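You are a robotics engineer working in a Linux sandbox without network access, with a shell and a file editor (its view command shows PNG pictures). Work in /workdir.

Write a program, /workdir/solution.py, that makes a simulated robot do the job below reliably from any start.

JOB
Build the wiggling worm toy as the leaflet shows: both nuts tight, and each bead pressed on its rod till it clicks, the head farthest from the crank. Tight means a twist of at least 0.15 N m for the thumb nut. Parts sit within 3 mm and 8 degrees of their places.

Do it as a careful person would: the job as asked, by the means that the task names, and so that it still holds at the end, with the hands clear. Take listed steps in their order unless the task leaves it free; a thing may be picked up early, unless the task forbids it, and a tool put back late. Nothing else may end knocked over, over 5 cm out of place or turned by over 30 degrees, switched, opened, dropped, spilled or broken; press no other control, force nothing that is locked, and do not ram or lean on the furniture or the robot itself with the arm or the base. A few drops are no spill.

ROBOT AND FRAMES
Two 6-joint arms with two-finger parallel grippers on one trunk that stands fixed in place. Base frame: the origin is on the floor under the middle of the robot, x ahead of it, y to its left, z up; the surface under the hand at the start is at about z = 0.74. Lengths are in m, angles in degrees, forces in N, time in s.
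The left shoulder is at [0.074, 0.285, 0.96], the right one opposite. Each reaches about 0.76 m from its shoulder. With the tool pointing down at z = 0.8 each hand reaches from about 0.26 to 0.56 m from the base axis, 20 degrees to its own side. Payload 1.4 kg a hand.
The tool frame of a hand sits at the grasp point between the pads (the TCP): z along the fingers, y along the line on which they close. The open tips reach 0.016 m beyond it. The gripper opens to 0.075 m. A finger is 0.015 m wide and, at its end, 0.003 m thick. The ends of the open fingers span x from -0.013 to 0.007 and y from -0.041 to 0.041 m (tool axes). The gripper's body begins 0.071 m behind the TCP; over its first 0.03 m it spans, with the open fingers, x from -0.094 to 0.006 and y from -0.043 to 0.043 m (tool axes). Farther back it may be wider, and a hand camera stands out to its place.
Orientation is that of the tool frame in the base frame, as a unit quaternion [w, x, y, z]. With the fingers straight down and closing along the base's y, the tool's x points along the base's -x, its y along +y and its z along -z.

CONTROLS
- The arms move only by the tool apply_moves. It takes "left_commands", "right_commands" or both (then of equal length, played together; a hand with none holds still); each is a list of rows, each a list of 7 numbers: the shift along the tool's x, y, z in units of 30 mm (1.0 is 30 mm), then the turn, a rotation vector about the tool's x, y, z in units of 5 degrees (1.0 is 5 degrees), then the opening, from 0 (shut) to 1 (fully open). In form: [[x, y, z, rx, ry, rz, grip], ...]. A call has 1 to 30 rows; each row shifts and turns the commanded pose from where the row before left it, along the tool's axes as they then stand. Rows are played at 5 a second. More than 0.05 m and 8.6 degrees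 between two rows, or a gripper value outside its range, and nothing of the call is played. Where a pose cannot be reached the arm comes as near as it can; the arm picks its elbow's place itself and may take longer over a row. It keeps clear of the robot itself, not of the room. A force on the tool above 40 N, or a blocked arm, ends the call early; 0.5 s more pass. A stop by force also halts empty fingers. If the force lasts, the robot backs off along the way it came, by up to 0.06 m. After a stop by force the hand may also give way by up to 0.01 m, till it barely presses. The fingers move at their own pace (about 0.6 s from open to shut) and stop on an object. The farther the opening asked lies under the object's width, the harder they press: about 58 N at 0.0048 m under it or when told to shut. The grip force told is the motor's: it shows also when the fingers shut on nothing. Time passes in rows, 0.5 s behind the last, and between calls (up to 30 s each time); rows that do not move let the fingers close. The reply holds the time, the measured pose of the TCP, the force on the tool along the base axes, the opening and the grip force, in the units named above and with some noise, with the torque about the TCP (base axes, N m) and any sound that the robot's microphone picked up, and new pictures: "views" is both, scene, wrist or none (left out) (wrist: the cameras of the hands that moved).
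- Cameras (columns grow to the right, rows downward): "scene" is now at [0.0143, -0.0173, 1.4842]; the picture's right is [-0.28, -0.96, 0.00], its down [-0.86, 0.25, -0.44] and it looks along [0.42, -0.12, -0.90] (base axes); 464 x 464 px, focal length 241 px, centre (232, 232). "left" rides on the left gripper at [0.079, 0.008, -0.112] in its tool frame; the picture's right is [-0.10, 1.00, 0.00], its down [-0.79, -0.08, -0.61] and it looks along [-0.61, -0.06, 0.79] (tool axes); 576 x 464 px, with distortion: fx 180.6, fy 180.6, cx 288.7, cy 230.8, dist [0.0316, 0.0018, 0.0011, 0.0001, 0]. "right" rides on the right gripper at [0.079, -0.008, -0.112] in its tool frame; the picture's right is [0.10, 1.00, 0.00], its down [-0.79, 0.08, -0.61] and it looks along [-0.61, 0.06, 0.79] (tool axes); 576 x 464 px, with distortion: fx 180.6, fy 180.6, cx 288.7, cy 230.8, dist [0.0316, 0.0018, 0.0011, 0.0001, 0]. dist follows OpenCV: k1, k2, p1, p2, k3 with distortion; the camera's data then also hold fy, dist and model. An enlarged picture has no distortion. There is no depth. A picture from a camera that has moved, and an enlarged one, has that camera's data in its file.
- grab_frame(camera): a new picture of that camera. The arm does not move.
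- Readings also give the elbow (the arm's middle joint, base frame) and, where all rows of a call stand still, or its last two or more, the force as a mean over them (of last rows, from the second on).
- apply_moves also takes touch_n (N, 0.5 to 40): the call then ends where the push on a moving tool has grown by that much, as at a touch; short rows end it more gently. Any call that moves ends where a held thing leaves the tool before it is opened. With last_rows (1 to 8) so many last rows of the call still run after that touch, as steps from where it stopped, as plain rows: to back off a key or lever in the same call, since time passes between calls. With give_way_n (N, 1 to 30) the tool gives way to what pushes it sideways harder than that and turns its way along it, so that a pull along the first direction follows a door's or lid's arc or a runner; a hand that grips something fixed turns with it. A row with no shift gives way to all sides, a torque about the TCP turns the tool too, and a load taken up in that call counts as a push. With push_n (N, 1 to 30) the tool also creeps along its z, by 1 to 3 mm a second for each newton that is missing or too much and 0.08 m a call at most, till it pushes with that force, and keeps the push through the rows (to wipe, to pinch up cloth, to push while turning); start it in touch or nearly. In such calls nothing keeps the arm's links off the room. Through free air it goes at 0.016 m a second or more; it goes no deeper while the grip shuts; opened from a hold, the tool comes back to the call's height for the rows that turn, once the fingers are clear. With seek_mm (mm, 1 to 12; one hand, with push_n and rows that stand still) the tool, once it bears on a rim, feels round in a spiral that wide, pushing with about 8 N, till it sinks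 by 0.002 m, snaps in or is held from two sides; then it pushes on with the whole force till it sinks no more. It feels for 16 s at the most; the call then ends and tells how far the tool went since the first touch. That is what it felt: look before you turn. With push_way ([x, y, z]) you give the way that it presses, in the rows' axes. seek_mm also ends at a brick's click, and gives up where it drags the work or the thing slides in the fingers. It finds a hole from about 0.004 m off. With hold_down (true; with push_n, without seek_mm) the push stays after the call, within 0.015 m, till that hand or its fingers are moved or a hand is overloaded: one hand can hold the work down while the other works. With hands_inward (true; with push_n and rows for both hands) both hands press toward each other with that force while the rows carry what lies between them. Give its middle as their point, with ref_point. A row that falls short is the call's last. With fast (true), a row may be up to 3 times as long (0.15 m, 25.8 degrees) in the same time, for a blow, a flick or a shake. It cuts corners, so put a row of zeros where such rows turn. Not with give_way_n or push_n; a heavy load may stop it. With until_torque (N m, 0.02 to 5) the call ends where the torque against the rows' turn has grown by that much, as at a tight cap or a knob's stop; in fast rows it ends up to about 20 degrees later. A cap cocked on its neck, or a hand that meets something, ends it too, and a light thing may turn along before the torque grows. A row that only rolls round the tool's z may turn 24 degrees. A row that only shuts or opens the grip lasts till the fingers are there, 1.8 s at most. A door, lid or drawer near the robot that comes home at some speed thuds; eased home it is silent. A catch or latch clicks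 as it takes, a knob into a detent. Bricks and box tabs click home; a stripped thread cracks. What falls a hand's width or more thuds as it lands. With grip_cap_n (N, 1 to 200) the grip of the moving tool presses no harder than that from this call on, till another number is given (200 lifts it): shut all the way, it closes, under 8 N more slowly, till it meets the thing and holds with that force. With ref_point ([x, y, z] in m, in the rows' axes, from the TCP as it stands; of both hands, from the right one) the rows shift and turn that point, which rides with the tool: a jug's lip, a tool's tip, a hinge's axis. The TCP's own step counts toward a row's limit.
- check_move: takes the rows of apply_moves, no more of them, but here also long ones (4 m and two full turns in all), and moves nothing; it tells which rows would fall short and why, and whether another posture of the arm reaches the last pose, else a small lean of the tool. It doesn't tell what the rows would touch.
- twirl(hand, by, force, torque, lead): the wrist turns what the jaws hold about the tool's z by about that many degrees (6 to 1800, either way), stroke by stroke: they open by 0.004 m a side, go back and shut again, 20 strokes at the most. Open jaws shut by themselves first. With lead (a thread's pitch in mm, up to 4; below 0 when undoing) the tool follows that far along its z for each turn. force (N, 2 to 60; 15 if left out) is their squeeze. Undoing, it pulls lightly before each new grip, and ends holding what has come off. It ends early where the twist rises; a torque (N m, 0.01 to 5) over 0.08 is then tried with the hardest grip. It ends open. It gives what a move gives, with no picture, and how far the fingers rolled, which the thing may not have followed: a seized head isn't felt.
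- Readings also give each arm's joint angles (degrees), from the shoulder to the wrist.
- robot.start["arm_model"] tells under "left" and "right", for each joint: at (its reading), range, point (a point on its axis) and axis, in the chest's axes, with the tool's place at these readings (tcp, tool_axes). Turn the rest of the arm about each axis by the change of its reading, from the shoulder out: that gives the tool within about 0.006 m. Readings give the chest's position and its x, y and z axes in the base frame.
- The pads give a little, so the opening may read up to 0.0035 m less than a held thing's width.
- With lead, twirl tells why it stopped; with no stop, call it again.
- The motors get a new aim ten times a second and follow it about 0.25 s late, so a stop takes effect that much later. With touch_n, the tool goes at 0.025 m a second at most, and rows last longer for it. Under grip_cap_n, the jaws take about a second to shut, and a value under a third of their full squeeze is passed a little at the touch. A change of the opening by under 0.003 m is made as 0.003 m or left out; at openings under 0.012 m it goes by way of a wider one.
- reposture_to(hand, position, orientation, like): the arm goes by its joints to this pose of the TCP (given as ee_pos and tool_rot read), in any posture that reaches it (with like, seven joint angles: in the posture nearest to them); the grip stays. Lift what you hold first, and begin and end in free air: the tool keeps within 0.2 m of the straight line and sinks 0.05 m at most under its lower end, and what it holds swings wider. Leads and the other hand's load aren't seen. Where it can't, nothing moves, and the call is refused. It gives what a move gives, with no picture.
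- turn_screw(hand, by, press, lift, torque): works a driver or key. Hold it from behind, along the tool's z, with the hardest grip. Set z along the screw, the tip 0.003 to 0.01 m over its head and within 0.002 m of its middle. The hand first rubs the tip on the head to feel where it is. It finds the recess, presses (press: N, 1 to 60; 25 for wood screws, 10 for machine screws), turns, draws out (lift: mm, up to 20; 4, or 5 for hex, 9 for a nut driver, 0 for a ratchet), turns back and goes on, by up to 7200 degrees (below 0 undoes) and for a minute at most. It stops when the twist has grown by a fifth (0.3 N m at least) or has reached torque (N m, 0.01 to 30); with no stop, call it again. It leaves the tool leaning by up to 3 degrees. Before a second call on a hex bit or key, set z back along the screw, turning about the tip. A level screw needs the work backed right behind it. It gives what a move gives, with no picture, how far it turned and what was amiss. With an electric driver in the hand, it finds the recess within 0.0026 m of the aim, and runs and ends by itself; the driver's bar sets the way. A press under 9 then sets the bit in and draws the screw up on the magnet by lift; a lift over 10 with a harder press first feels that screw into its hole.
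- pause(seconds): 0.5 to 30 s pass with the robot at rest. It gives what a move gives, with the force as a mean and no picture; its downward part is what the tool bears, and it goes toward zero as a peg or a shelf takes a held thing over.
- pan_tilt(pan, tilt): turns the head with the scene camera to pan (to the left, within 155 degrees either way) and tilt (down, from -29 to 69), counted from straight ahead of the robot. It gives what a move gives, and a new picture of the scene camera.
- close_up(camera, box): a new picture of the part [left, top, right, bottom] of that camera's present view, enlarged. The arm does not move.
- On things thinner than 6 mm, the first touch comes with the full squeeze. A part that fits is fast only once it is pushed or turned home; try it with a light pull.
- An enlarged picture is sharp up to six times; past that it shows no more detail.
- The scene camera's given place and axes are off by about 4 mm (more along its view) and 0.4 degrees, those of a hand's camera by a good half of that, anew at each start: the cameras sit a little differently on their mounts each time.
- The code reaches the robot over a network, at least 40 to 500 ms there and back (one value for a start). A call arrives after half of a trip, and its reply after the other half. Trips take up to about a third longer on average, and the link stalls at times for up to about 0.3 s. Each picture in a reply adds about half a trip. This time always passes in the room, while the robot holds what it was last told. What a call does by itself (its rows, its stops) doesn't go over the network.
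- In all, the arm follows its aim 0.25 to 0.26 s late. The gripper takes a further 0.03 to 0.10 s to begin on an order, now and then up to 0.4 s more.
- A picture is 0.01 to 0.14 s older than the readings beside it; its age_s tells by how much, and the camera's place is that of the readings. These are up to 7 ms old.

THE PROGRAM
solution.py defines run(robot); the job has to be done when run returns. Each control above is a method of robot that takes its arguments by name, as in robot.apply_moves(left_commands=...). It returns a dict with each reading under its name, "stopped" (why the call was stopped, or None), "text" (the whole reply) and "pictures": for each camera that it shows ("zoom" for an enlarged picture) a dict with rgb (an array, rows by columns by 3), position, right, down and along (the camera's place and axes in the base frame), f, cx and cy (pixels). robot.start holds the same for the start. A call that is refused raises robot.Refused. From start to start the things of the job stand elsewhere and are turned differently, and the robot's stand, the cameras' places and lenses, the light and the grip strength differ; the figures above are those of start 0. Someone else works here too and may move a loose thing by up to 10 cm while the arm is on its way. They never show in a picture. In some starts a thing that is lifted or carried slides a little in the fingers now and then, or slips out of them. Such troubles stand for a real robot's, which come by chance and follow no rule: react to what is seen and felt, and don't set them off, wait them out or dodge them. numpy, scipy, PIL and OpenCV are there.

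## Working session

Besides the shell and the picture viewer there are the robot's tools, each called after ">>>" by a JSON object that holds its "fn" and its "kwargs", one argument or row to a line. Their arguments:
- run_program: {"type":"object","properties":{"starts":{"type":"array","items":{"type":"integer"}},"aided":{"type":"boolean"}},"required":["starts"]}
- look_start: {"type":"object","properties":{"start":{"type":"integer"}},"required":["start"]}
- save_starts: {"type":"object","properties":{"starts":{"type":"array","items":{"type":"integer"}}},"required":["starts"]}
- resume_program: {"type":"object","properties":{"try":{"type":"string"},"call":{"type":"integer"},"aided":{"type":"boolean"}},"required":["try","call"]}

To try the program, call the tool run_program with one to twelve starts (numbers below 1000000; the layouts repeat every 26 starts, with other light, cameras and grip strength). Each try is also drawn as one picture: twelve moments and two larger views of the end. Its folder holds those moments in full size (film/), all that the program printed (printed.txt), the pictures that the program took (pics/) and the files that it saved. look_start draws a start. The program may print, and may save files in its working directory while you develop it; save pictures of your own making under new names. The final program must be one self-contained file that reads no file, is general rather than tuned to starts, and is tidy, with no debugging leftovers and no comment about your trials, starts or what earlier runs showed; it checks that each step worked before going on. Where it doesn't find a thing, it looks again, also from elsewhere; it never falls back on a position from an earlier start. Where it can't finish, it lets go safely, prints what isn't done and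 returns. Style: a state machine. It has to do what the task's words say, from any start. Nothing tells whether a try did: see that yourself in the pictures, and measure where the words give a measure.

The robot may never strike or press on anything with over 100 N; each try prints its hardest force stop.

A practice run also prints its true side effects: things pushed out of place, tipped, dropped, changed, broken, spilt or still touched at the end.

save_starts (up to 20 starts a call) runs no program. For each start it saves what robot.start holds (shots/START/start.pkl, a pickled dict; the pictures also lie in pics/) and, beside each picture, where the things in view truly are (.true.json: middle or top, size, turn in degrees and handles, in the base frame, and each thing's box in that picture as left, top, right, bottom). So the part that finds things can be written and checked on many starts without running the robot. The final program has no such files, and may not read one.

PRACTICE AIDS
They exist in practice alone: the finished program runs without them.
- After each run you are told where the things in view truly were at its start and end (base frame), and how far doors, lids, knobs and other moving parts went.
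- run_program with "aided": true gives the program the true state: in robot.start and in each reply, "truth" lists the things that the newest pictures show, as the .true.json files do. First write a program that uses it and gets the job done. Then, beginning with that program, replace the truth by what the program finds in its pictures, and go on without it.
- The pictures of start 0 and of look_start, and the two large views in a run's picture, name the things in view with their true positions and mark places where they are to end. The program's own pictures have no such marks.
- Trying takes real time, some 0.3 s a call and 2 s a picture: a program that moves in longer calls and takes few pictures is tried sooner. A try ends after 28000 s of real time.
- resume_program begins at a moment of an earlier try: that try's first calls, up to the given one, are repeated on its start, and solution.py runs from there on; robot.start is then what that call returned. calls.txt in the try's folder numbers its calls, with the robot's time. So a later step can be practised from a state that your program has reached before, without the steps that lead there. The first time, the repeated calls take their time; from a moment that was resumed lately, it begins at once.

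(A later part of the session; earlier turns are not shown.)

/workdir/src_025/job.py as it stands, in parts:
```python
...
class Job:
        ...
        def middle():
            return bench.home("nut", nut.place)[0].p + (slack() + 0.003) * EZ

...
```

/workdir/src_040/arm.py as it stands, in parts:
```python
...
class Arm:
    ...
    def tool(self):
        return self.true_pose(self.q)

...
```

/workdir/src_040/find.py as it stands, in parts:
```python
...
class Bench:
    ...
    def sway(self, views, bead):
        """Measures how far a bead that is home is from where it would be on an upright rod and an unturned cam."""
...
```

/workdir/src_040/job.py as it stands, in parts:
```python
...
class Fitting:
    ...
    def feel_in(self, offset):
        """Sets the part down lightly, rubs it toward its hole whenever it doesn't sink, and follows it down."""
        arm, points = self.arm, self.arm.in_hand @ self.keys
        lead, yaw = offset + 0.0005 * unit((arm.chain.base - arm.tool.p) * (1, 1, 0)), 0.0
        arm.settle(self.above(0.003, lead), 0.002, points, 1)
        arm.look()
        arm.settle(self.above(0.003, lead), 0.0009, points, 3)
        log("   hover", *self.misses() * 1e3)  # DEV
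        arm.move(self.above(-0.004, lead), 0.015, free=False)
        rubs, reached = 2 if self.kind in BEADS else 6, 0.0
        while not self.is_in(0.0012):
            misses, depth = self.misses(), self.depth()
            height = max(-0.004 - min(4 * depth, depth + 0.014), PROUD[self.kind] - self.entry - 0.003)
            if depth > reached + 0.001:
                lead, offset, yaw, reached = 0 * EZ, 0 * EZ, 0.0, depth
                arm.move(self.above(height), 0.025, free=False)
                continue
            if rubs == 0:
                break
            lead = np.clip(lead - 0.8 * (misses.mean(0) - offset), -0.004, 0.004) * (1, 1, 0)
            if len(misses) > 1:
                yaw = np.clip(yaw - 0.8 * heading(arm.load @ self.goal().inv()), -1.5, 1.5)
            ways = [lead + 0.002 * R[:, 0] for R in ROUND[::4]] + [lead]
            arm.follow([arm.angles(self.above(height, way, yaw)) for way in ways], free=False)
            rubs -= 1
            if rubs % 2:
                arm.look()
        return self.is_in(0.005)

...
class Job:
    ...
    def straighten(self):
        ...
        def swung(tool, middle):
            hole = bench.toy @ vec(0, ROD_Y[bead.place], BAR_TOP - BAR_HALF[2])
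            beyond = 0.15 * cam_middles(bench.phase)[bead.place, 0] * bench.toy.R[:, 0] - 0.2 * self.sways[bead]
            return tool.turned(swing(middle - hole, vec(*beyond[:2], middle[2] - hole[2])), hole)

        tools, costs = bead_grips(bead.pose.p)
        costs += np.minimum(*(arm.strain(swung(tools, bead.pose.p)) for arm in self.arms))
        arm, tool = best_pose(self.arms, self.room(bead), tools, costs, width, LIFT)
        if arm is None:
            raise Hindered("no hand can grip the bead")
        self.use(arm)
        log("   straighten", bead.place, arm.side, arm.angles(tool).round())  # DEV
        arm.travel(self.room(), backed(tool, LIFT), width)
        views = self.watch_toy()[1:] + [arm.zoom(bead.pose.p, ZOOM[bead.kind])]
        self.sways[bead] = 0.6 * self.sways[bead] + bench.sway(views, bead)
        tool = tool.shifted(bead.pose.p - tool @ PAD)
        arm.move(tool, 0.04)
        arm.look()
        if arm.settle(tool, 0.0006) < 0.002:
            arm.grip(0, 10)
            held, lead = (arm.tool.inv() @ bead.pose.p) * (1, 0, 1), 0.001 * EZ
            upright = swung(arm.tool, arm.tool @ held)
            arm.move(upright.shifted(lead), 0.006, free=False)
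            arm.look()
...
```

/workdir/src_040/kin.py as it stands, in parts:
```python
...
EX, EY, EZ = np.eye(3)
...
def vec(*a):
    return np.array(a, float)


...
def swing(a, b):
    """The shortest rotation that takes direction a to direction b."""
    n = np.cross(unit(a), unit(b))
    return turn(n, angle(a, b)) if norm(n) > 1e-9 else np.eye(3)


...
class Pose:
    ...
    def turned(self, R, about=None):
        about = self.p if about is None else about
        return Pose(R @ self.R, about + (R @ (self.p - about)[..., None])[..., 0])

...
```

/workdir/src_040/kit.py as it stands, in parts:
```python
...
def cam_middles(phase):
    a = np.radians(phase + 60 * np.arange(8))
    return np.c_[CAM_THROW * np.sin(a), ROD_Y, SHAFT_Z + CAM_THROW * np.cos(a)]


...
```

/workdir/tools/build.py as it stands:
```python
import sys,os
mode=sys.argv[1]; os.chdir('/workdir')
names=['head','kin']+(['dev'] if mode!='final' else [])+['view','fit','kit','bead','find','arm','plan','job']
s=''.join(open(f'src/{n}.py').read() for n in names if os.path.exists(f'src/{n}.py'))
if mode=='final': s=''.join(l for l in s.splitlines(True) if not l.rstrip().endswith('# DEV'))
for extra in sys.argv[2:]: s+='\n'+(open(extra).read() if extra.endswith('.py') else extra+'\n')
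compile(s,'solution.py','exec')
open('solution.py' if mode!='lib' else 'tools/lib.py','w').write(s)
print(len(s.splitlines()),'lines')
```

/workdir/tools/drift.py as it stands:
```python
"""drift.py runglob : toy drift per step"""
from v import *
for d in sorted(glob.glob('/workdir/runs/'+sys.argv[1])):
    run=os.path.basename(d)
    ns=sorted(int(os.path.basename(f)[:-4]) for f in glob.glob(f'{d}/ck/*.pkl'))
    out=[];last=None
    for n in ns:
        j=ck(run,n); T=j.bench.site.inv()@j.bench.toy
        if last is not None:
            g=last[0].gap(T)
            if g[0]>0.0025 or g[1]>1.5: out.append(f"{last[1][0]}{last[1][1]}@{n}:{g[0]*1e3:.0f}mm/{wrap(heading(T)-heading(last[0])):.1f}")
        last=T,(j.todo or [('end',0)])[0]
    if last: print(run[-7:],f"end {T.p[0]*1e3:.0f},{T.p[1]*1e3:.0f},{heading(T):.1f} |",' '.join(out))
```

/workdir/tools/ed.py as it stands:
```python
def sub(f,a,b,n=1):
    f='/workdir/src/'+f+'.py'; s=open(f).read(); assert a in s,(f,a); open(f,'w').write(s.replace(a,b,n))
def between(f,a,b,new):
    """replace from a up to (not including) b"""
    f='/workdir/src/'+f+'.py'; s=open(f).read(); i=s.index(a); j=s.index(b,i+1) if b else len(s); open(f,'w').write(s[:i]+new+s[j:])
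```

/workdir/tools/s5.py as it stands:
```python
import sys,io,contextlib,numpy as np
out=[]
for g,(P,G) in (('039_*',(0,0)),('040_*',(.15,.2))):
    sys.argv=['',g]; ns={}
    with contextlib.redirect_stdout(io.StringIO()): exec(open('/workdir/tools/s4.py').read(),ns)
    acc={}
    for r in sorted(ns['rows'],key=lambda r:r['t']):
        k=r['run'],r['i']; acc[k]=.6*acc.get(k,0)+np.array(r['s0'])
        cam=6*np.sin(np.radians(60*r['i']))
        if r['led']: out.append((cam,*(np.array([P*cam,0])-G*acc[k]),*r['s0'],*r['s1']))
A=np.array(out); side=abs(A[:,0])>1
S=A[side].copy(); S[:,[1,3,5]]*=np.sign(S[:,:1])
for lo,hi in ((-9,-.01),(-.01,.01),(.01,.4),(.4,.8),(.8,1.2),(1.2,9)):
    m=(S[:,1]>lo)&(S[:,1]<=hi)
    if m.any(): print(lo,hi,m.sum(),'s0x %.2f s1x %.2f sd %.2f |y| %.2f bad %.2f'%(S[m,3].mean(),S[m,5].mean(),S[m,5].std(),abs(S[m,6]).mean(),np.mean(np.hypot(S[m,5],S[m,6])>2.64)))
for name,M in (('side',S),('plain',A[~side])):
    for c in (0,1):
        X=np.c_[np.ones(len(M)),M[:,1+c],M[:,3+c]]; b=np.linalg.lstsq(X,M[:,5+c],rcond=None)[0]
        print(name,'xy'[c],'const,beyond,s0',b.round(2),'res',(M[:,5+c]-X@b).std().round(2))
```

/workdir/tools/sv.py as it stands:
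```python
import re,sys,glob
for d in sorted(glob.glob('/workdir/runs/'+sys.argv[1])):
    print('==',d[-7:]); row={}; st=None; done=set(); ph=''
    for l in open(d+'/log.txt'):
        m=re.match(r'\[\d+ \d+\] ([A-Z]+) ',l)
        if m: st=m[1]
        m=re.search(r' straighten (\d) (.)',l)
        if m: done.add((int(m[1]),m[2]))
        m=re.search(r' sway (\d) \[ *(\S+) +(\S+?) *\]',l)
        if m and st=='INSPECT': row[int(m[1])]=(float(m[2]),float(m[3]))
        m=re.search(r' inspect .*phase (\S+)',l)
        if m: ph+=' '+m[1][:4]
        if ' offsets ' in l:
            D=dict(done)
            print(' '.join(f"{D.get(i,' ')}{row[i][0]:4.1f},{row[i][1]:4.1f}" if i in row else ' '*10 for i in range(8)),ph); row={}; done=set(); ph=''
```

```bash
cd /workdir/tools; cat > e1.py <<'EOF'
from ed import *
sub('job','''            beyond = 0.15 * cam_middles(bench.phase)[bead.place, 0] * bench.toy.R[:, 0] - 0.2 * self.sways[bead]
            return tool.turned(swing(middle - hole, vec(*beyond[:2], middle[2] - hole[2])), hole)
''','''            beyond = 0.08 * cam_middles(bench.phase)[bead.place, 0] - 0.12 * self.sways[bead]
            return tool.turned(swing(middle - hole, bench.toy.R @ vec(beyond, 0, middle[2] - hole[2])), hole)
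''')
sub('job','''0.6 * self.sways[bead] + bench.sway(views, bead)
''','''0.6 * self.sways[bead] + bench.sway(views, bead) @ bench.toy.R[:, 0]
''')
sub('job','''lead, offset, yaw, reached = 0 * EZ, 0 * EZ, 0.0, depth''','''lead, offset, yaw, rubs, reached = 0 * EZ, 0 * EZ, 0.0, max(rubs, 4), depth''')
EOF
python3 e1.py; cd ..; python3 tools/build.py dev; cp -r src src_041
```

```text
2678 lines
```

>>> {"fn": "run_program", "kwargs": {
  "starts": [208,209,210,212,214,216,217,224,225,226,231,232]
}}

```text
start 208: the program ran to its end; ended at 882 s after 542 calls; force stops 0; side effects: none; picture: runs/041_start208/film.png
truly, at the start (base frame, m): guide bar middle [0.215, -0.063, 0.758], turned -90.0 degrees; grass card middle [0.46, -0.063, 0.773], turned -90.0 degrees; push rod middle [0.27, 0.204, 0.791], turned -90.0 degrees; push rod middle [0.32, 0.204, 0.791], turned -90.0 degrees; push rod middle [0.37, 0.204, 0.791], turned -90.0 degrees; push rod middle [0.42, 0.204, 0.791], turned -90.0 degrees; push rod middle [0.27, 0.156, 0.791], turned -90.0 degrees; push rod middle [0.32, 0.156, 0.791], turned -90.0 degrees; push rod middle [0.37, 0.156, 0.791], turned -90.0 degrees; push rod middle [0.42, 0.156, 0.791], turned -90.0 degrees; thumb nut middle [0.277, -0.093, 0.755], turned 32.0 degrees; thumb nut middle [0.184, -0.257, 0.755], turned -65.0 degrees; head bead middle [0.346, -0.449, 0.753], turned 133.0 degrees; body bead middle [0.261, -0.27, 0.762], turned 123.0 degrees; body bead middle [0.43, -0.363, 0.762], turned -90.0 degrees; body bead middle [0.285, -0.16, 0.762], turned 21.0 degrees
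truly, at the end (base frame, m): guide bar middle [0.354, -0.054, 0.832], turned -91.0 degrees; grass card middle [0.322, -0.053, 0.784], turned -91.0 degrees; push rod middle [0.27, 0.204, 0.791], turned -90.0 degrees; push rod middle [0.32, 0.204, 0.791], turned -90.0 degrees; push rod middle [0.37, 0.204, 0.791], turned -90.0 degrees; push rod middle [0.42, 0.204, 0.791], turned -90.0 degrees; push rod middle [0.27, 0.156, 0.791], turned -90.0 degrees; push rod middle [0.32, 0.156, 0.791], turned -90.0 degrees; push rod middle [0.37, 0.156, 0.791], turned -90.0 degrees; thumb nut middle [0.356, 0.092, 0.847], turned 53.0 degrees; thumb nut middle [0.184, -0.257, 0.755], turned -65.0 degrees; head bead middle [0.346, -0.449, 0.753], turned 133.0 degrees; body bead middle [0.261, -0.27, 0.762], turned 123.0 degrees; body bead middle [0.43, -0.363, 0.762], turned -90.0 degrees; body bead middle [0.285, -0.16, 0.762], turned 21.0 degrees; body bead middle [0.46, -0.41, 0.753], turned 78.0 degrees
Not done: thumb nut 2, push rod 8, push rod 7, push rod 6, push rod 5, push rod 4, push rod 3, push rod 2, push rod 1, grey bead on rod 2, grey bead on rod 4, grey bead on rod 6, grey bead on rod 8, blue bead on rod 3, blue bead on rod 5, blue bead on rod 7, head on rod 1

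start 209: the program ran to its end; ended at 2073 s after 1596 calls; force stops 0; side effects: none; picture: runs/041_start209/film.png
truly, at the start (base frame, m): guide bar middle [0.364, -0.057, 0.758], turned 88.0 degrees; grass card middle [0.61, -0.113, 0.773], turned -90.0 degrees; push rod middle [0.42, 0.154, 0.791], turned -90.0 degrees; push rod middle [0.47, 0.154, 0.791], turned -90.0 degrees; push rod middle [0.52, 0.154, 0.791], turned -90.0 degrees; push rod middle [0.57, 0.154, 0.791], turned -90.0 degrees; push rod middle [0.42, 0.106, 0.791], turned -90.0 degrees; push rod middle [0.47, 0.106, 0.791], turned -90.0 degrees; push rod middle [0.52, 0.106, 0.791], turned -90.0 degrees; push rod middle [0.57, 0.106, 0.791], turned -90.0 degrees; thumb nut middle [0.428, -0.23, 0.755], turned -89.0 degrees; thumb nut middle [0.307, -0.227, 0.752], turned -8.0 degrees; head bead middle [0.607, -0.423, 0.762], turned 87.0 degrees; body bead middle [0.421, -0.121, 0.762], turned -6.0 degrees; body bead middle [0.668, -0.415, 0.762], turned -148.0 degrees; body bead middle [0.406, -0.303, 0.762], turned -75.0 degrees
truly, at the end (base frame, m): guide bar middle [0.49, -0.074, 0.832], turned 86.0 degrees; grass card middle [0.458, -0.073, 0.784], turned -93.0 degrees; push rod middle [0.485, -0.149, 0.857], turned -133.0 degrees; push rod middle [0.492, -0.03, 0.848], turned -109.0 degrees; push rod middle [0.49, -0.059, 0.845], turned -107.0 degrees; push rod middle [0.488, -0.119, 0.854], turned -126.0 degrees; push rod middle [0.483, -0.179, 0.854], turned -123.0 degrees; push rod middle [0.494, 0.001, 0.854], turned -78.0 degrees; push rod middle [0.496, 0.03, 0.857], turned 78.0 degrees; push rod middle [0.489, -0.089, 0.848], turned -126.0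 degrees; thumb nut middle [0.499, 0.071, 0.847], turned -140.0 degrees; thumb nut middle [0.481, -0.22, 0.847], turned -86.0 degrees; head bead middle [0.495, 0.03, 0.897], turned -93.0 degrees; body bead middle [0.483, -0.178, 0.894], turned 39.0 degrees; body bead middle [0.484, -0.149, 0.897], turned -56.0 degrees; body bead middle [0.49, -0.059, 0.885], turned -17.0 degrees
take: something is in the fingers' way
The toy is built.

start 210: the program ran to its end; ended at 2161 s after 1619 calls; force stops 0; side effects: none; picture: runs/041_start210/film.png
truly, at the start (base frame, m): guide bar middle [0.315, -0.063, 0.758], turned -90.0 degrees; grass card middle [0.56, -0.063, 0.773], turned -90.0 degrees; push rod middle [0.37, 0.204, 0.791], turned -90.0 degrees; push rod middle [0.42, 0.204, 0.791], turned -90.0 degrees; push rod middle [0.47, 0.204, 0.791], turned -90.0 degrees; push rod middle [0.52, 0.204, 0.791], turned -90.0 degrees; push rod middle [0.37, 0.156, 0.791], turned -90.0 degrees; push rod middle [0.42, 0.156, 0.791], turned -90.0 degrees; push rod middle [0.47, 0.156, 0.791], turned -90.0 degrees; push rod middle [0.52, 0.156, 0.791], turned -90.0 degrees; thumb nut middle [0.257, 0.048, 0.752], turned -163.0 degrees; thumb nut middle [0.252, -0.164, 0.746], turned 134.0 degrees; head bead middle [0.575, -0.445, 0.753], turned -39.0 degrees; body bead middle [0.279, -0.302, 0.762], turned 29.0 degrees; body bead middle [0.53, -0.363, 0.762], turned -90.0 degrees; body bead middle [0.363, -0.223, 0.762], turned -81.0 degrees
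truly, at the end (base frame, m): guide bar middle [0.454, -0.057, 0.832], turned -90.0 degrees; grass card middle [0.422, -0.058, 0.784], turned -89.0 degrees; push rod middle [0.452, 0.048, 0.857], turned 100.0 degrees; push rod middle [0.453, 0.017, 0.854], turned -104.0 degrees; push rod middle [0.453, -0.013, 0.848], turned -121.0 degrees; push rod middle [0.455, -0.072, 0.848], turned -108.0 degrees; push rod middle [0.454, -0.162, 0.854], turned -134.0 degrees; push rod middle [0.454, -0.132, 0.857], turned -121.0 degrees; push rod middle [0.453, -0.042, 0.845], turned -102.0 degrees; push rod middle [0.454, -0.102, 0.854], turned -135.0 degrees; thumb nut middle [0.452, 0.089, 0.847], turned 66.0 degrees; thumb nut middle [0.455, -0.203, 0.847], turned 129.0 degrees; head bead middle [0.451, 0.048, 0.897], turned -91.0 degrees; body bead middle [0.454, -0.102, 0.894], turned 136.0 degrees; body bead middle [0.453, -0.013, 0.888], turned 0.0 degrees; body bead middle [0.451, 0.017, 0.893], turned -48.0 degrees
The toy is built.

start 212: the program ran to its end; ended at 2310 s after 1722 calls; force stops 0; side effects: none; picture: runs/041_start212/film.png
truly, at the start (base frame, m): guide bar middle [0.306, 0.125, 0.755], turned -90.0 degrees; grass card middle [0.61, 0.037, 0.773], turned -90.0 degrees; push rod middle [0.42, 0.304, 0.791], turned -90.0 degrees; push rod middle [0.47, 0.304, 0.791], turned -90.0 degrees; push rod middle [0.52, 0.304, 0.791], turned -90.0 degrees; push rod middle [0.57, 0.304, 0.791], turned -90.0 degrees; push rod middle [0.42, 0.256, 0.791], turned -90.0 degrees; push rod middle [0.47, 0.256, 0.791], turned -90.0 degrees; push rod middle [0.52, 0.256, 0.791], turned -90.0 degrees; thumb nut middle [0.427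, -0.027, 0.755], turned -107.0 degrees; thumb nut middle [0.357, -0.099, 0.755], turned 82.0 degrees; head bead middle [0.553, -0.309, 0.753], turned -49.0 degrees; body bead middle [0.423, 0.044, 0.762], turned -41.0 degrees; body bead middle [0.58, -0.263, 0.762], turned -90.0 degrees; body bead middle [0.403, -0.222, 0.762], turned 77.0 degrees; body bead middle [0.336, -0.351, 0.753], turned 120.0 degrees
truly, at the end (base frame, m): guide bar middle [0.503, 0.04, 0.832], turned -90.0 degrees; grass card middle [0.471, 0.04, 0.784], turned -90.0 degrees; push rod middle [0.503, 0.114, 0.855], turned -105.0 degrees; push rod middle [0.504, 0.055, 0.845], turned -105.0 degrees; push rod middle [0.504, -0.006, 0.854], turned -121.0 degrees; push rod middle [0.503, -0.065, 0.855], turned -135.0 degrees; push rod middle [0.503, 0.084, 0.848], turned -105.0 degrees; push rod middle [0.504, 0.025, 0.848], turned -105.0 degrees; push rod middle [0.503, -0.035, 0.857], turned -123.0 degrees; thumb nut middle [0.503, -0.106, 0.847], turned -158.0 degrees; thumb nut middle [0.503, 0.186, 0.847], turned 113.0 degrees; head bead middle [0.504, 0.145, 0.897], turned -91.0 degrees; body bead middle [0.503, 0.112, 0.894], turned -24.0 degrees; body bead middle [0.502, 0.082, 0.888], turned -15.0 degrees; body bead middle [0.503, -0.065, 0.894], turned 106.0 degrees; body bead middle [0.501, -0.035, 0.897], turned -179.0 degrees
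The toy is built.

start 214: the program ran to its end; ended at 2166 s after 1518 calls; force stops 0; side effects: none; picture: runs/041_start214/film.png
truly, at the start (base frame, m): guide bar middle [0.353, -0.019, 0.758], turned 89.0 degrees; grass card middle [0.61, -0.113, 0.773], turned -90.0 degrees; push rod middle [0.42, 0.154, 0.791], turned -90.0 degrees; push rod middle [0.47, 0.154, 0.791], turned -90.0 degrees; push rod middle [0.52, 0.154, 0.791], turned -90.0 degrees; push rod middle [0.57, 0.154, 0.791], turned -90.0 degrees; push rod middle [0.42, 0.106, 0.791], turned -90.0 degrees; push rod middle [0.47, 0.106, 0.791], turned -90.0 degrees; push rod middle [0.52, 0.106, 0.791], turned -90.0 degrees; thumb nut middle [0.32, -0.22, 0.755], turned 172.0 degrees; thumb nut middle [0.433, -0.054, 0.755], turned 30.0 degrees; head bead middle [0.632, -0.485, 0.753], turned -167.0 degrees; body bead middle [0.334, -0.313, 0.762], turned -31.0 degrees; body bead middle [0.58, -0.413, 0.762], turned -90.0 degrees; body bead middle [0.43, -0.134, 0.762], turned -114.0 degrees; body bead middle [0.354, -0.44, 0.762], turned 141.0 degrees
truly, at the end (base frame, m): guide bar middle [0.496, -0.103, 0.832], turned 88.0 degrees; grass card middle [0.464, -0.103, 0.784], turned -92.0 degrees; push rod middle [0.494, -0.148, 0.854], turned -137.0 degrees; push rod middle [0.498, -0.029, 0.854], turned -107.0 degrees; push rod middle [0.497, -0.089, 0.845], turned -123.0 degrees; push rod middle [0.496, -0.119, 0.848], turned -116.0 degrees; push rod middle [0.492, -0.208, 0.854], turned -121.0 degrees; push rod middle [0.492, -0.179, 0.857], turned -118.0 degrees; push rod middle [0.497, -0.059, 0.848], turned -107.0 degrees; push rod middle [0.498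, 0.002, 0.857], turned 124.0 degrees; thumb nut middle [0.49, -0.25, 0.847], turned 154.0 degrees; thumb nut middle [0.501, 0.042, 0.847], turned -35.0 degrees; head bead middle [0.497, 0.002, 0.897], turned -91.0 degrees; body bead middle [0.498, -0.089, 0.885], turned 22.0 degrees; body bead middle [0.49, -0.179, 0.897], turned 4.0 degrees; body bead middle [0.494, -0.147, 0.894], turned -70.0 degrees
take: something is in the fingers' way
The toy is built.

start 216: the program ran to its end; ended at 2541 s after 1865 calls; force stops 0; side effects: none; picture: runs/041_start216/film.png
truly, at the start (base frame, m): guide bar middle [0.265, 0.094, 0.758], turned -93.0 degrees; grass card middle [0.51, 0.037, 0.773], turned -90.0 degrees; push rod middle [0.32, 0.304, 0.791], turned -90.0 degrees; push rod middle [0.37, 0.304, 0.791], turned -90.0 degrees; push rod middle [0.42, 0.304, 0.791], turned -90.0 degrees; push rod middle [0.47, 0.304, 0.791], turned -90.0 degrees; push rod middle [0.32, 0.256, 0.791], turned -90.0 degrees; push rod middle [0.37, 0.256, 0.791], turned -90.0 degrees; push rod middle [0.42, 0.256, 0.791], turned -90.0 degrees; push rod middle [0.47, 0.256, 0.791], turned -90.0 degrees; thumb nut middle [0.209, 0.084, 0.753], turned 101.0 degrees; thumb nut middle [0.276, -0.137, 0.755], turned 62.0 degrees; head bead middle [0.222, -0.357, 0.753], turned 164.0 degrees; body bead middle [0.59, -0.22, 0.762], turned -93.0 degrees; body bead middle [0.48, -0.263, 0.762], turned -90.0 degrees; body bead middle [0.196, -0.195, 0.753], turned 111.0 degrees
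truly, at the end (base frame, m): guide bar middle [0.408, 0.033, 0.832], turned -92.0 degrees; grass card middle [0.376, 0.035, 0.784], turned -92.0 degrees; push rod middle [0.41, 0.139, 0.857], turned 12.0 degrees; push rod middle [0.409, 0.049, 0.846], turned 13.0 degrees; push rod middle [0.407, -0.012, 0.855], turned -113.0 degrees; push rod middle [0.404, -0.073, 0.853], turned -137.0 degrees; push rod middle [0.41, 0.107, 0.853], turned -107.0 degrees; push rod middle [0.409, 0.077, 0.847], turned -107.0 degrees; push rod middle [0.408, 0.018, 0.849], turned -107.0 degrees; push rod middle [0.407, -0.041, 0.857], turned -137.0 degrees; thumb nut middle [0.403, -0.112, 0.847], turned 31.0 degrees; thumb nut middle [0.412, 0.179, 0.847], turned 111.0 degrees; head bead middle [0.409, 0.139, 0.897], turned -91.0 degrees; body bead middle [0.407, -0.012, 0.895], turned -84.0 degrees; body bead middle [0.406, 0.018, 0.888], turned -17.0 degrees; body bead middle [0.403, -0.074, 0.893], turned 46.0 degrees
insert: the part doesn't go in
insert: the part doesn't go in
set_down: the right arm can't get where it has to
The toy is built.

start 217: the program ran to its end; ended at 2488 s after 1612 calls; force stops 0; side effects: none; picture: runs/041_start217/film.png
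truly, at the start (base frame, m): guide bar middle [0.415, -0.063, 0.758], turned -90.0 degrees; grass card middle [0.66, -0.063, 0.773], turned -90.0 degrees; push rod middle [0.47, 0.204, 0.791], turned -90.0 degrees; push rod middle [0.52, 0.204, 0.791], turned -90.0 degrees; push rod middle [0.57, 0.204, 0.791], turned -90.0 degrees; push rod middle [0.62, 0.204, 0.791], turned -90.0 degrees; push rod middle [0.47, 0.156, 0.791], turned -90.0 degrees; push rod middle [0.52, 0.156, 0.791], turned -90.0 degrees; push rod middle [0.57, 0.156, 0.791], turned -90.0 degrees; push rod middle [0.62, 0.156, 0.791], turned -90.0 degrees; thumb nut middle [0.48, -0.048, 0.755], turned -168.0 degrees; thumb nut middle [0.357, -0.084, 0.752], turned -154.0 degrees; head bead middle [0.561, -0.465, 0.753], turned 171.0 degrees; body bead middle [0.462, -0.331, 0.762], turned -93.0 degrees; body bead middle [0.63, -0.363, 0.762], turned -90.0 degrees; body bead middle [0.352, -0.231, 0.753], turned 53.0 degrees
truly, at the end (base frame, m): guide bar middle [0.548, -0.055, 0.832], turned -89.0 degrees; grass card middle [0.516, -0.055, 0.784], turned -90.0 degrees; push rod middle [0.547, -0.01, 0.848], turned -105.0 degrees; push rod middle [0.547, -0.04, 0.845], turned -127.0 degrees; push rod middle [0.548, -0.07, 0.848], turned -136.0 degrees; push rod middle [0.547, 0.02, 0.854], turned -105.0 degrees; push rod middle [0.548, -0.161, 0.854], turned -134.0 degrees; push rod middle [0.547, -0.13, 0.857], turned -128.0 degrees; push rod middle [0.549, -0.1, 0.855], turned -110.0 degrees; push rod middle [0.546, 0.049, 0.857], turned -124.0 degrees; thumb nut middle [0.547, 0.091, 0.847], turned -146.0 degrees; thumb nut middle [0.549, -0.201, 0.847], turned 126.0 degrees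; head bead middle [0.544, 0.05, 0.897], turned -87.0 degrees; body bead middle [0.545, -0.04, 0.885], turned -55.0 degrees; body bead middle [0.546, -0.011, 0.887], turned 2.0 degrees; body bead middle [0.549, -0.099, 0.894], turned 110.0 degrees
The toy is built.

start 224: the program ran to its end; ended at 2300 s after 1395 calls; force stops 0; side effects: none; picture: runs/041_start224/film.png
truly, at the start (base frame, m): guide bar middle [0.265, 0.037, 0.758], turned -90.0 degrees; grass card middle [0.51, 0.037, 0.773], turned -90.0 degrees; push rod middle [0.32, 0.304, 0.791], turned -90.0 degrees; push rod middle [0.37, 0.304, 0.791], turned -90.0 degrees; push rod middle [0.42, 0.304, 0.791], turned -90.0 degrees; push rod middle [0.47, 0.304, 0.791], turned -90.0 degrees; push rod middle [0.32, 0.256, 0.791], turned -90.0 degrees; push rod middle [0.37, 0.256, 0.791], turned -90.0 degrees; push rod middle [0.42, 0.256, 0.791], turned -90.0 degrees; push rod middle [0.47, 0.256, 0.791], turned -90.0 degrees; thumb nut middle [0.207, 0.048, 0.752], turned -117.0 degrees; thumb nut middle [0.412, -0.213, 0.755], turned -91.0 degrees; head bead middle [0.457, -0.329, 0.753], turned -79.0 degrees; body bead middle [0.23, -0.215, 0.762], turned 33.0 degrees; body bead middle [0.542, -0.266, 0.762], turned -177.0 degrees; body bead middle [0.378, -0.16, 0.762], turned 72.0 degrees
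truly, at the end (base frame, m): guide bar middle [0.404, 0.036, 0.832], turned -91.0 degrees; grass card middle [0.372, 0.037, 0.784], turned -91.0 degrees; push rod middle [0.406, 0.141, 0.857], turned -95.0 degrees; push rod middle [0.404, 0.081, 0.848], turned -105.0 degrees; push rod middle [0.404, 0.021, 0.848], turned -107.0 degrees; push rod middle [0.401, -0.069, 0.854], turned -136.0 degrees; push rod middle [0.405, 0.111, 0.854], turned -91.0 degrees; push rod middle [0.404, 0.051, 0.845], turned -106.0 degrees; push rod middle [0.403, -0.01, 0.854], turned -124.0 degrees; push rod middle [0.401, -0.039, 0.857], turned -136.0 degrees; thumb nut middle [0.401, -0.11, 0.847], turned 10.0 degrees; thumb nut middle [0.407, 0.182, 0.847], turned -53.0 degrees; head bead middle [0.405, 0.141, 0.897], turned -92.0 degrees; body bead middle [0.401, -0.01, 0.894], turned 54.0 degrees; body bead middle [0.404, 0.081, 0.888], turned -105.0 degrees; body bead middle [0.4, -0.068, 0.894], turned 80.0 degrees
The toy is built.

start 225: the program ran to its end; ended at 1945 s after 1597 calls; force stops 0; side effects: none; picture: runs/041_start225/film.png
truly, at the start (base frame, m): guide bar middle [0.365, -0.063, 0.758], turned -90.0 degrees; grass card middle [0.61, -0.063, 0.773], turned -90.0 degrees; push rod middle [0.42, 0.204, 0.791], turned -90.0 degrees; push rod middle [0.47, 0.204, 0.791], turned -90.0 degrees; push rod middle [0.52, 0.204, 0.791], turned -90.0 degrees; push rod middle [0.57, 0.204, 0.791], turned -90.0 degrees; push rod middle [0.42, 0.156, 0.791], turned -90.0 degrees; push rod middle [0.47, 0.156, 0.791], turned -90.0 degrees; push rod middle [0.52, 0.156, 0.791], turned -90.0 degrees; push rod middle [0.57, 0.156, 0.791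], turned -90.0 degrees; thumb nut middle [0.419, 0.04, 0.755], turned -108.0 degrees; thumb nut middle [0.41, -0.206, 0.755], turned 5.0 degrees; head bead middle [0.457, -0.409, 0.753], turned -133.0 degrees; body bead middle [0.324, -0.26, 0.762], turned 131.0 degrees; body bead middle [0.58, -0.363, 0.762], turned -90.0 degrees; body bead middle [0.483, -0.256, 0.762], turned 172.0 degrees
truly, at the end (base frame, m): guide bar middle [0.495, -0.054, 0.832], turned -95.0 degrees; grass card middle [0.463, -0.051, 0.784], turned -95.0 degrees; push rod middle [0.504, 0.051, 0.858], turned -93.0 degrees; push rod middle [0.5, 0.021, 0.854], turned -110.0 degrees; push rod middle [0.499, -0.01, 0.848], turned -110.0 degrees; push rod middle [0.494, -0.069, 0.848], turned -109.0 degrees; push rod middle [0.485, -0.159, 0.854], turned -140.0 degrees; push rod middle [0.487, -0.129, 0.857], turned -125.0 degrees; push rod middle [0.492, -0.099, 0.854], turned -111.0 degrees; push rod middle [0.497, -0.04, 0.845], turned -109.0 degrees; thumb nut middle [0.507, 0.091, 0.847], turned -118.0 degrees; thumb nut middle [0.482, -0.199, 0.847], turned -13.0 degrees; head bead middle [0.503, 0.05, 0.897], turned -94.0 degrees; body bead middle [0.497, -0.04, 0.885], turned 159.0 degrees; body bead middle [0.5, -0.011, 0.888], turned -22.0 degrees; body bead middle [0.493, -0.1, 0.894], turned 135.0 degrees
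The toy is built.

start 226: the program ran to its end; ended at 2012 s after 1551 calls; force stops 0; side effects: none; picture: runs/041_start226/film.png
truly, at the start (base frame, m): guide bar middle [0.415, -0.013, 0.758], turned -90.0 degrees; grass card middle [0.66, -0.013, 0.773], turned -90.0 degrees; push rod middle [0.47, 0.254, 0.791], turned -90.0 degrees; push rod middle [0.52, 0.254, 0.791], turned -90.0 degrees; push rod middle [0.57, 0.254, 0.791], turned -90.0 degrees; push rod middle [0.62, 0.254, 0.791], turned -90.0 degrees; push rod middle [0.47, 0.206, 0.791], turned -90.0 degrees; push rod middle [0.52, 0.206, 0.791], turned -90.0 degrees; push rod middle [0.57, 0.206, 0.791], turned -90.0 degrees; push rod middle [0.62, 0.206, 0.791], turned -90.0 degrees; thumb nut middle [0.352, 0.052, 0.746], turned -23.0 degrees; thumb nut middle [0.36, -0.098, 0.753], turned 34.0 degrees; head bead middle [0.548, -0.394, 0.753], turned 140.0 degrees; body bead middle [0.417, -0.212, 0.762], turned 149.0 degrees; body bead middle [0.63, -0.313, 0.762], turned -90.0 degrees; body bead middle [0.481, -0.198, 0.762], turned -126.0 degrees
truly, at the end (base frame, m): guide bar middle [0.54, -0.016, 0.832], turned -94.0 degrees; grass card middle [0.509, -0.014, 0.784], turned -94.0 degrees; push rod middle [0.543, 0.028, 0.848], turned -105.0 degrees; push rod middle [0.538, -0.061, 0.854], turned -122.0 degrees; push rod middle [0.533, -0.122, 0.855], turned -111.0 degrees; push rod middle [0.544, 0.058, 0.855], turned -109.0 degrees; push rod middle [0.541, -0.001, 0.845], turned -108.0 degrees; push rod middle [0.54, -0.031, 0.848], turned -119.0 degrees; push rod middle [0.534, -0.091, 0.857], turned -125.0 degrees; push rod middle [0.548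, 0.089, 0.857], turned 133.0 degrees; thumb nut middle [0.551, 0.129, 0.847], turned -99.0 degrees; thumb nut middle [0.531, -0.162, 0.847], turned -86.0 degrees; head bead middle [0.548, 0.089, 0.897], turned -92.0 degrees; body bead middle [0.54, -0.002, 0.885], turned -168.0 degrees; body bead middle [0.543, 0.026, 0.888], turned -14.0 degrees; body bead middle [0.538, -0.061, 0.893], turned -112.0 degrees
The toy is built.

start 231: the program ran to its end; ended at 1804 s after 1380 calls; force stops 0; side effects: none; picture: runs/041_start231/film.png
truly, at the start (base frame, m): guide bar middle [0.315, -0.113, 0.758], turned -90.0 degrees; grass card middle [0.56, -0.113, 0.773], turned -90.0 degrees; push rod middle [0.37, 0.154, 0.791], turned -90.0 degrees; push rod middle [0.42, 0.154, 0.791], turned -90.0 degrees; push rod middle [0.47, 0.154, 0.791], turned -90.0 degrees; push rod middle [0.52, 0.154, 0.791], turned -90.0 degrees; push rod middle [0.37, 0.106, 0.791], turned -90.0 degrees; push rod middle [0.42, 0.106, 0.791], turned -90.0 degrees; push rod middle [0.47, 0.106, 0.791], turned -90.0 degrees; push rod middle [0.52, 0.106, 0.791], turned -90.0 degrees; thumb nut middle [0.367, -0.104, 0.755], turned 6.0 degrees; thumb nut middle [0.269, -0.141, 0.755], turned 169.0 degrees; head bead middle [0.345, -0.434, 0.762], turned 122.0 degrees; body bead middle [0.436, -0.33, 0.762], turned -138.0 degrees; body bead middle [0.494, -0.418, 0.762], turned 50.0 degrees; body bead middle [0.279, -0.319, 0.762], turned -153.0 degrees
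truly, at the end (base frame, m): guide bar middle [0.453, -0.108, 0.832], turned -90.0 degrees; grass card middle [0.421, -0.108, 0.784], turned -90.0 degrees; push rod middle [0.453, -0.154, 0.855], turned -135.0 degrees; push rod middle [0.453, -0.124, 0.849], turned -136.0 degrees; push rod middle [0.452, -0.064, 0.847], turned -106.0 degrees; push rod middle [0.453, -0.093, 0.846], turned -121.0 degrees; push rod middle [0.451, -0.213, 0.853], turned -136.0 degrees; push rod middle [0.451, -0.183, 0.857], turned -134.0 degrees; push rod middle [0.453, -0.034, 0.853], turned -106.0 degrees; push rod middle [0.452, -0.003, 0.857], turned -60.0 degrees; thumb nut middle [0.453, 0.038, 0.847], turned -23.0 degrees; thumb nut middle [0.452, -0.254, 0.847], turned 97.0 degrees; head bead middle [0.451, -0.003, 0.897], turned -90.0 degrees; body bead middle [0.454, -0.154, 0.895], turned -23.0 degrees; body bead middle [0.452, -0.066, 0.887], turned 140.0 degrees; body bead middle [0.453, -0.093, 0.885], turned -33.0 degrees
The toy is built.

start 232: the program ran to its end; ended at 1718 s after 1429 calls; force stops 0; side effects: none; picture: runs/041_start232/film.png
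truly, at the start (base frame, m): guide bar middle [0.265, 0.037, 0.758], turned -90.0 degrees; grass card middle [0.51, 0.037, 0.773], turned -90.0 degrees; push rod middle [0.32, 0.304, 0.791], turned -90.0 degrees; push rod middle [0.37, 0.304, 0.791], turned -90.0 degrees; push rod middle [0.42, 0.304, 0.791], turned -90.0 degrees; push rod middle [0.47, 0.304, 0.791], turned -90.0 degrees; push rod middle [0.32, 0.256, 0.791], turned -90.0 degrees; push rod middle [0.37, 0.256, 0.791], turned -90.0 degrees; push rod middle [0.42, 0.256, 0.791], turned -90.0 degrees; push rod middle [0.47, 0.256, 0.791], turned -90.0 degrees; thumb nut middle [0.209, -0.023, 0.753], turned -77.0 degrees; thumb nut middle [0.311, -0.094, 0.755], turned 102.0 degrees; head bead middle [0.556, -0.278, 0.762], turned 137.0 degrees; body bead middle [0.326, -0.176, 0.762], turned 75.0 degrees; body bead middle [0.48, -0.263, 0.762], turned -90.0 degrees; body bead middle [0.532, -0.228, 0.762], turned 90.0 degrees
truly, at the end (base frame, m): guide bar middle [0.403, 0.039, 0.832], turned -89.0 degrees; grass card middle [0.371, 0.038, 0.784], turned -89.0 degrees; push rod middle [0.402, 0.144, 0.857], turned -45.0 degrees; push rod middle [0.402, 0.084, 0.848], turned -128.0 degrees; push rod middle [0.404, -0.007, 0.854], turned -115.0 degrees; push rod middle [0.404, -0.067, 0.854], turned -134.0 degrees; push rod middle [0.401, 0.115, 0.854], turned -82.0 degrees; push rod middle [0.403, 0.054, 0.845], turned -89.0 degrees; push rod middle [0.404, 0.024, 0.848], turned -84.0 degrees; push rod middle [0.403, -0.036, 0.857], turned -138.0 degrees; thumb nut middle [0.405, -0.107, 0.847], turned -158.0 degrees; thumb nut middle [0.4, 0.185, 0.847], turned 144.0 degrees; head bead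 middle [0.403, 0.144, 0.897], turned -86.0 degrees; body bead middle [0.4, 0.115, 0.894], turned 85.0 degrees; body bead middle [0.404, 0.023, 0.888], turned 3.0 degrees; body bead middle [0.404, 0.054, 0.885], turned 134.0 degrees
The toy is built.
```

```bash
cd /workdir; tail -42 runs/041_start208/log.txt | sed -E 's/ +/ /g' | cut -c1-140 | tr '\n' ';'; echo; cd tools; python3 drift.py '041_*' | cut -c1-150; python3 s4.py '041_*'; python3 sv.py '041_*' | awk '/==/{if(n)printf "%s; ", n; printf "%s ", $2; n=0; next}{n++}END{print n}'; cat v.py
```

```text
[462 750] look left [ 0.83 -0.74 -0.32] [-0.05 -0.15 0.42] [1023. 1. 0.13 429. 594. ];[464 754] look left [-0.62 1.84 -1.51] [0.64 0.19 0.19] [2158. 1. 0.13 890. 1268. ];[466 757] look left [ 0.41 2. -3.42] [0.72 0.01 0.04] [1941. 1. 0.05 935. 1006. ];[466 757] missing ['nut'];[466 757] CHOOSE [('nut', 1)];[466 757] SEARCH ;[469 766] toy bar [0.01 0. ] 0.004 0.875 266;[479 771] look right [0.48 0.21 0.16] [ 0.16 -0.12 -0.05] [1602. 1. 0.07 713. 889. ];[481 773] look right [ 0.44 0.17 -0.12] [ 0.06 -0.1 0.11] [1623. 1. 0.09 724. 899. ];[483 776] look right [ 0.77 1.42 -0.43] [ 0.37 -0.12 0.2 ] [1089. 1. 0.09 473. 616. ];[485 780] look right [-0.14 0.39 -0.06] [ 0.2 -0.02 -0.07] [1008. 1. 0.12 376. 632. ];[487 784] look right [-0.24 -0.17 0.99] [ 0.08 -0.07 -0.12] [956. 1. 0.14 453. 503. ];[489 787] look right [0.54 0.03 0.23] [ 0.09 -0.1 -0.05] [2176. 1. 0.08 977. 1199. ];[491 790] look right [ 0.35 -0.8 0.21] [-0.1 -0.08 -0.08] [2042. 1. 0.08 984. 1058. ];[493 794] look right [ 0.93 -1.05 -1.09] [-0.31 -0.13 -0.15] [1448. 1. 0.15 725. 723. ];[494 799] RISE 24 -1000.0;[497 805] look left [ 2.1 -1.34 3.5 ] [-0.63 -0.63 0.07] [1263. 1. 0.17 573. 690. ];[499 809] look left [ 0.89 -0.76 -0.22] [-0.06 -0.17 0.39] [1022.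 1. 0.13 435. 587. ];[501 812] look left [-0.52 2. -1.67] [0.62 0.17 0.15] [2152. 1. 0.13 872. 1280. ];[503 816] look left [ 0.4 2.14 -3.27] [0.72 0.02 0.01] [1900. 1. 0.05 928. 972. ];[503 816] missing ['nut'];[503 816] CHOOSE [('nut', 1)];[503 816] SEARCH ;[506 824] toy bar [-0. -0.] -0.003 0.868 264;[516 829] look right [ 0.42 -0. 0.14] [ 0.1 -0.12 -0.06] [1680. 1. 0.08 740. 940. ];[518 831] look right [ 0.16 0.48 -0.03] [ 0.11 -0.05 0.18] [1585. 1. 0.09 697. 888. ];[520 834] look right [ 0.77 1.38 -0.49] [ 0.35 -0.11 0.2 ] [1085. 1. 0.09 470. 615. ];[522 838] look right [-0.21 0.35 -0.19] [ 0.19 0.01 -0.07] [1036. 1. 0.11 392. 644. ];[524 842] look right [-0.33 -0.15 1.09] [ 0.09 -0.06 -0.13] [963. 1. 0.15 456. 507. ];[526 845] look right [ 0.41 -0.18 0.43] [ 0.1 -0.1 -0.08] [2196. 1. 0.09 993. 1203. ];[528 848] look right [ 0.17 -0.66 0.19] [-0.14 -0.07 -0.08] [2047. 1. 0.08 988. 1059. ];[530 852] look right [ 1.18 -0.99 -1.51] [-0.32 -0.15 -0.13] [1454. 1. 0.15 726. 725. ];[531 858] RISE 28 -1000.0;[534 863] look left [ 2.03 -1.11 3.31] [-0.59 -0.61 0.07] [1237. 1. 0.17 557. 680. ];[536 867] look left [ 0.8 -0.71 -0.21] [-0.06 -0.15 0.38] [1032. 1. 0.13 438. 594. ];[538 871] look left [-0.46 2.08 -1.76] [0.64 0.17 0.14] [2121. 1. 0.13 870. 1251. ];[540 874] look left [ 0.61 1.98 -3.47] [ 0.71 -0.01 0. ] [1923. 1. 0.04 921. 1002. ];[540 874] missing ['nut'];[540 874] CHOOSE [('nut', 1)];[540 874] SEARCH ;[540 874] GIVE_UP ;[542 882] END [('nut', 1), ('rod', 7), ('rod', 6), ('rod', 5), ('rod', 4), ('rod', 3), ('rod', 2), ('rod', 1), ('rod', 0), ('grey', 1), ('gr;
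tart208 end -6,9,-1.1 | nut0@317:10mm/-1.1
tart209 end -20,38,-3.8 | nut0@342:43mm/-0.9 nut1@516:7mm/-2.4
tart210 end -6,5,0.5 | nut0@279:8mm/1.5 nut1@451:3mm/-1.0
tart212 end -7,3,0.1 | nut0@275:5mm/1.3 nut1@450:4mm/-1.4
tart214 end -14,9,-2.0 | nut0@304:11mm/1.2 nut1@483:9mm/-3.3
tart216 end -2,-4,-1.8 | nut0@285:5mm/0.0 nut1@458:3mm/-1.5 blue2@1153:4mm/-0.6
tart217 end -12,7,0.5 | nut0@282:11mm/2.6 nut1@452:5mm/-1.9
tart224 end -6,-2,-1.3 | nut1@468:5mm/-1.7
tart225 end -15,8,-5.0 | nut0@273:5mm/-0.7 nut1@444:10mm/-3.5 grey5@878:7mm/-0.8
tart226 end -19,-4,-3.8 | nut0@329:10mm/-0.6 nut1@496:9mm/-3.2
tart231 end -7,4,-0.5 | nut0@270:6mm/1.5 nut1@445:4mm/-1.7
tart232 end -7,2,0.9 | nut0@271:6mm/2.0 nut1@448:3mm/-1.0
147 no grip 10
0 21 mean s0 [1.26 0.43] mean s1 [1.17 0.67] sd [2.29 0.36] gain [0.57 0.45] bad 0.48
1 19 mean s0 [-2.39 -0.55] mean s1 [-1.17  0.06] sd [1.45 1.22] gain [ 0.41 -0.09] bad 0.32
2 12 mean s0 [0.87 0.52] mean s1 [-0.52 -0.74] sd [0.82 0.74] gain [-0.11  0.06] bad 0.0
3 10 mean s0 [2.8  0.13] mean s1 [0.64 0.5 ] sd [1.62 0.42] gain [0.19 0.73] bad 0.0
4 20 mean s0 [-0.49  0.37] mean s1 [0.32 0.37] sd [1.93 0.97] gain [-0.04  0.34] bad 0.25
5 26 mean s0 [1.78 0.1 ] mean s1 [1.08 0.26] sd [2.   1.12] gain [ 0.06 -0.04] bad 0.42
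6 14 mean s0 [0.62 0.12] mean s1 [-0.87  0.54] sd [1.7  0.43] gain [0.12 0.78] bad 0.21
7 15 mean s0 [-1.18 -0.28] mean s1 [-0.66 -0.25] sd [1.44 0.7 ] gain [ 0.31 -0.06] bad 0.2
tart208 tart209 5; tart210 4; tart212 11; tart214 3; tart216 4; tart217 5; tart224 3; tart225 6; tart226 3; tart231 5; tart232 3
import sys,glob,pickle
sys.path.insert(0,'/workdir/tools')
from lib import *
from d import mont,draw
def views(run,pat):
    f=sorted(glob.glob(f'/workdir/runs/{run}/dbg/*{pat}*.pkl'))[0]
    V,extra=pickle.load(open(f,'rb')); out=[]
    for v in V:
        im=cv2.imdecode(v['jpg'],1)[...,::-1].copy()
        w=View(dict(rgb=im,f=v['f'],cx=v['c'][0]+.5,cy=v['c'][1]+.5,right=v['R'][:,0],down=v['R'][:,1],along=v['R'][:,2],position=v['p']))
        w.blocked=np.unpackbits(v['blocked'])[:w.h*w.w].reshape(w.h,w.w).astype(np.float32); out.append(w)
    return out,{k:Pose(*v) if isinstance(v,tuple) else v for k,v in extra.items()}
from d import load
import json
SITES=pickle.load(open('/workdir/tools/sites.pkl','rb'))
def survey(s):
    out=[]
    for d in load(f'007_start{s}'):
        if d['tag'] in('finger',''): continue
        v=View(d); v.pose=Pose(*d['pose']); v.tag=d['tag']; out.append(v)
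    return out
def truth(s):
    T={}
    for f in glob.glob(f'/workdir/shots/{s}/pics/*.true.json'):
        J=json.load(open(f)); J=J if isinstance(J,list) else J.get('things',J)
        for t in J: T[t['name'],tuple(t['centre'])]=t
    return list(T.values())
def fake_arms():
    A=[]
    for side in('left','right'):
        a=Arm.__new__(Arm); a.side=side; a.chain=Chain(side); a.errors=np.zeros(19); a.q=vec(0,10,100,60,90,0); a.mount=Pose(None,(.079,0,-.112)); A.append(a)
    return A
def describe(p):
    if not p: return '-'
    G=p.goal@p.in_hand.inv(); f=lambda T:np.degrees(np.arcsin(-T.R[2,0]))
    return f"{p.arm.side[0]}{p.cost:.1f}/{f(G):.0f}"+(f"l{np.degrees(np.arcsin(abs(p.tool.R[2,1]))):.0f}" if abs(p.tool.R[2,1])>.03 else '')
import lib
def ck(run,n):
    class U(pickle.Unpickler):
        def persistent_load(s,i): return None
        def find_class(s,m,n): return getattr(lib,n) if hasattr(lib,n) and not m.startswith(('numpy','collections','builtins')) else super().find_class(m,n)
    return U(open(f'/workdir/runs/{run}/ck/{n}.pkl','rb')).load()
import os
def allviews(run,pat):
    out=[]
    for f in sorted(glob.glob(f'/workdir/runs/{run}/dbg/*{pat}*.pkl')):
        V,e=views(run,os.path.basename(f)[:-4]); V[0].c0=e['pose'].p; V[0].toy=e['toy']; out.append(V[0])
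    return out
def bench_at(run,n):
    c=[int(os.path.basename(f)[:-4]) for f in glob.glob(f'/workdir/runs/{run}/ck/*.pkl')]
    return ck(run,max(k for k in c if k<=n)).bench
Bench.leeway=0.0
```

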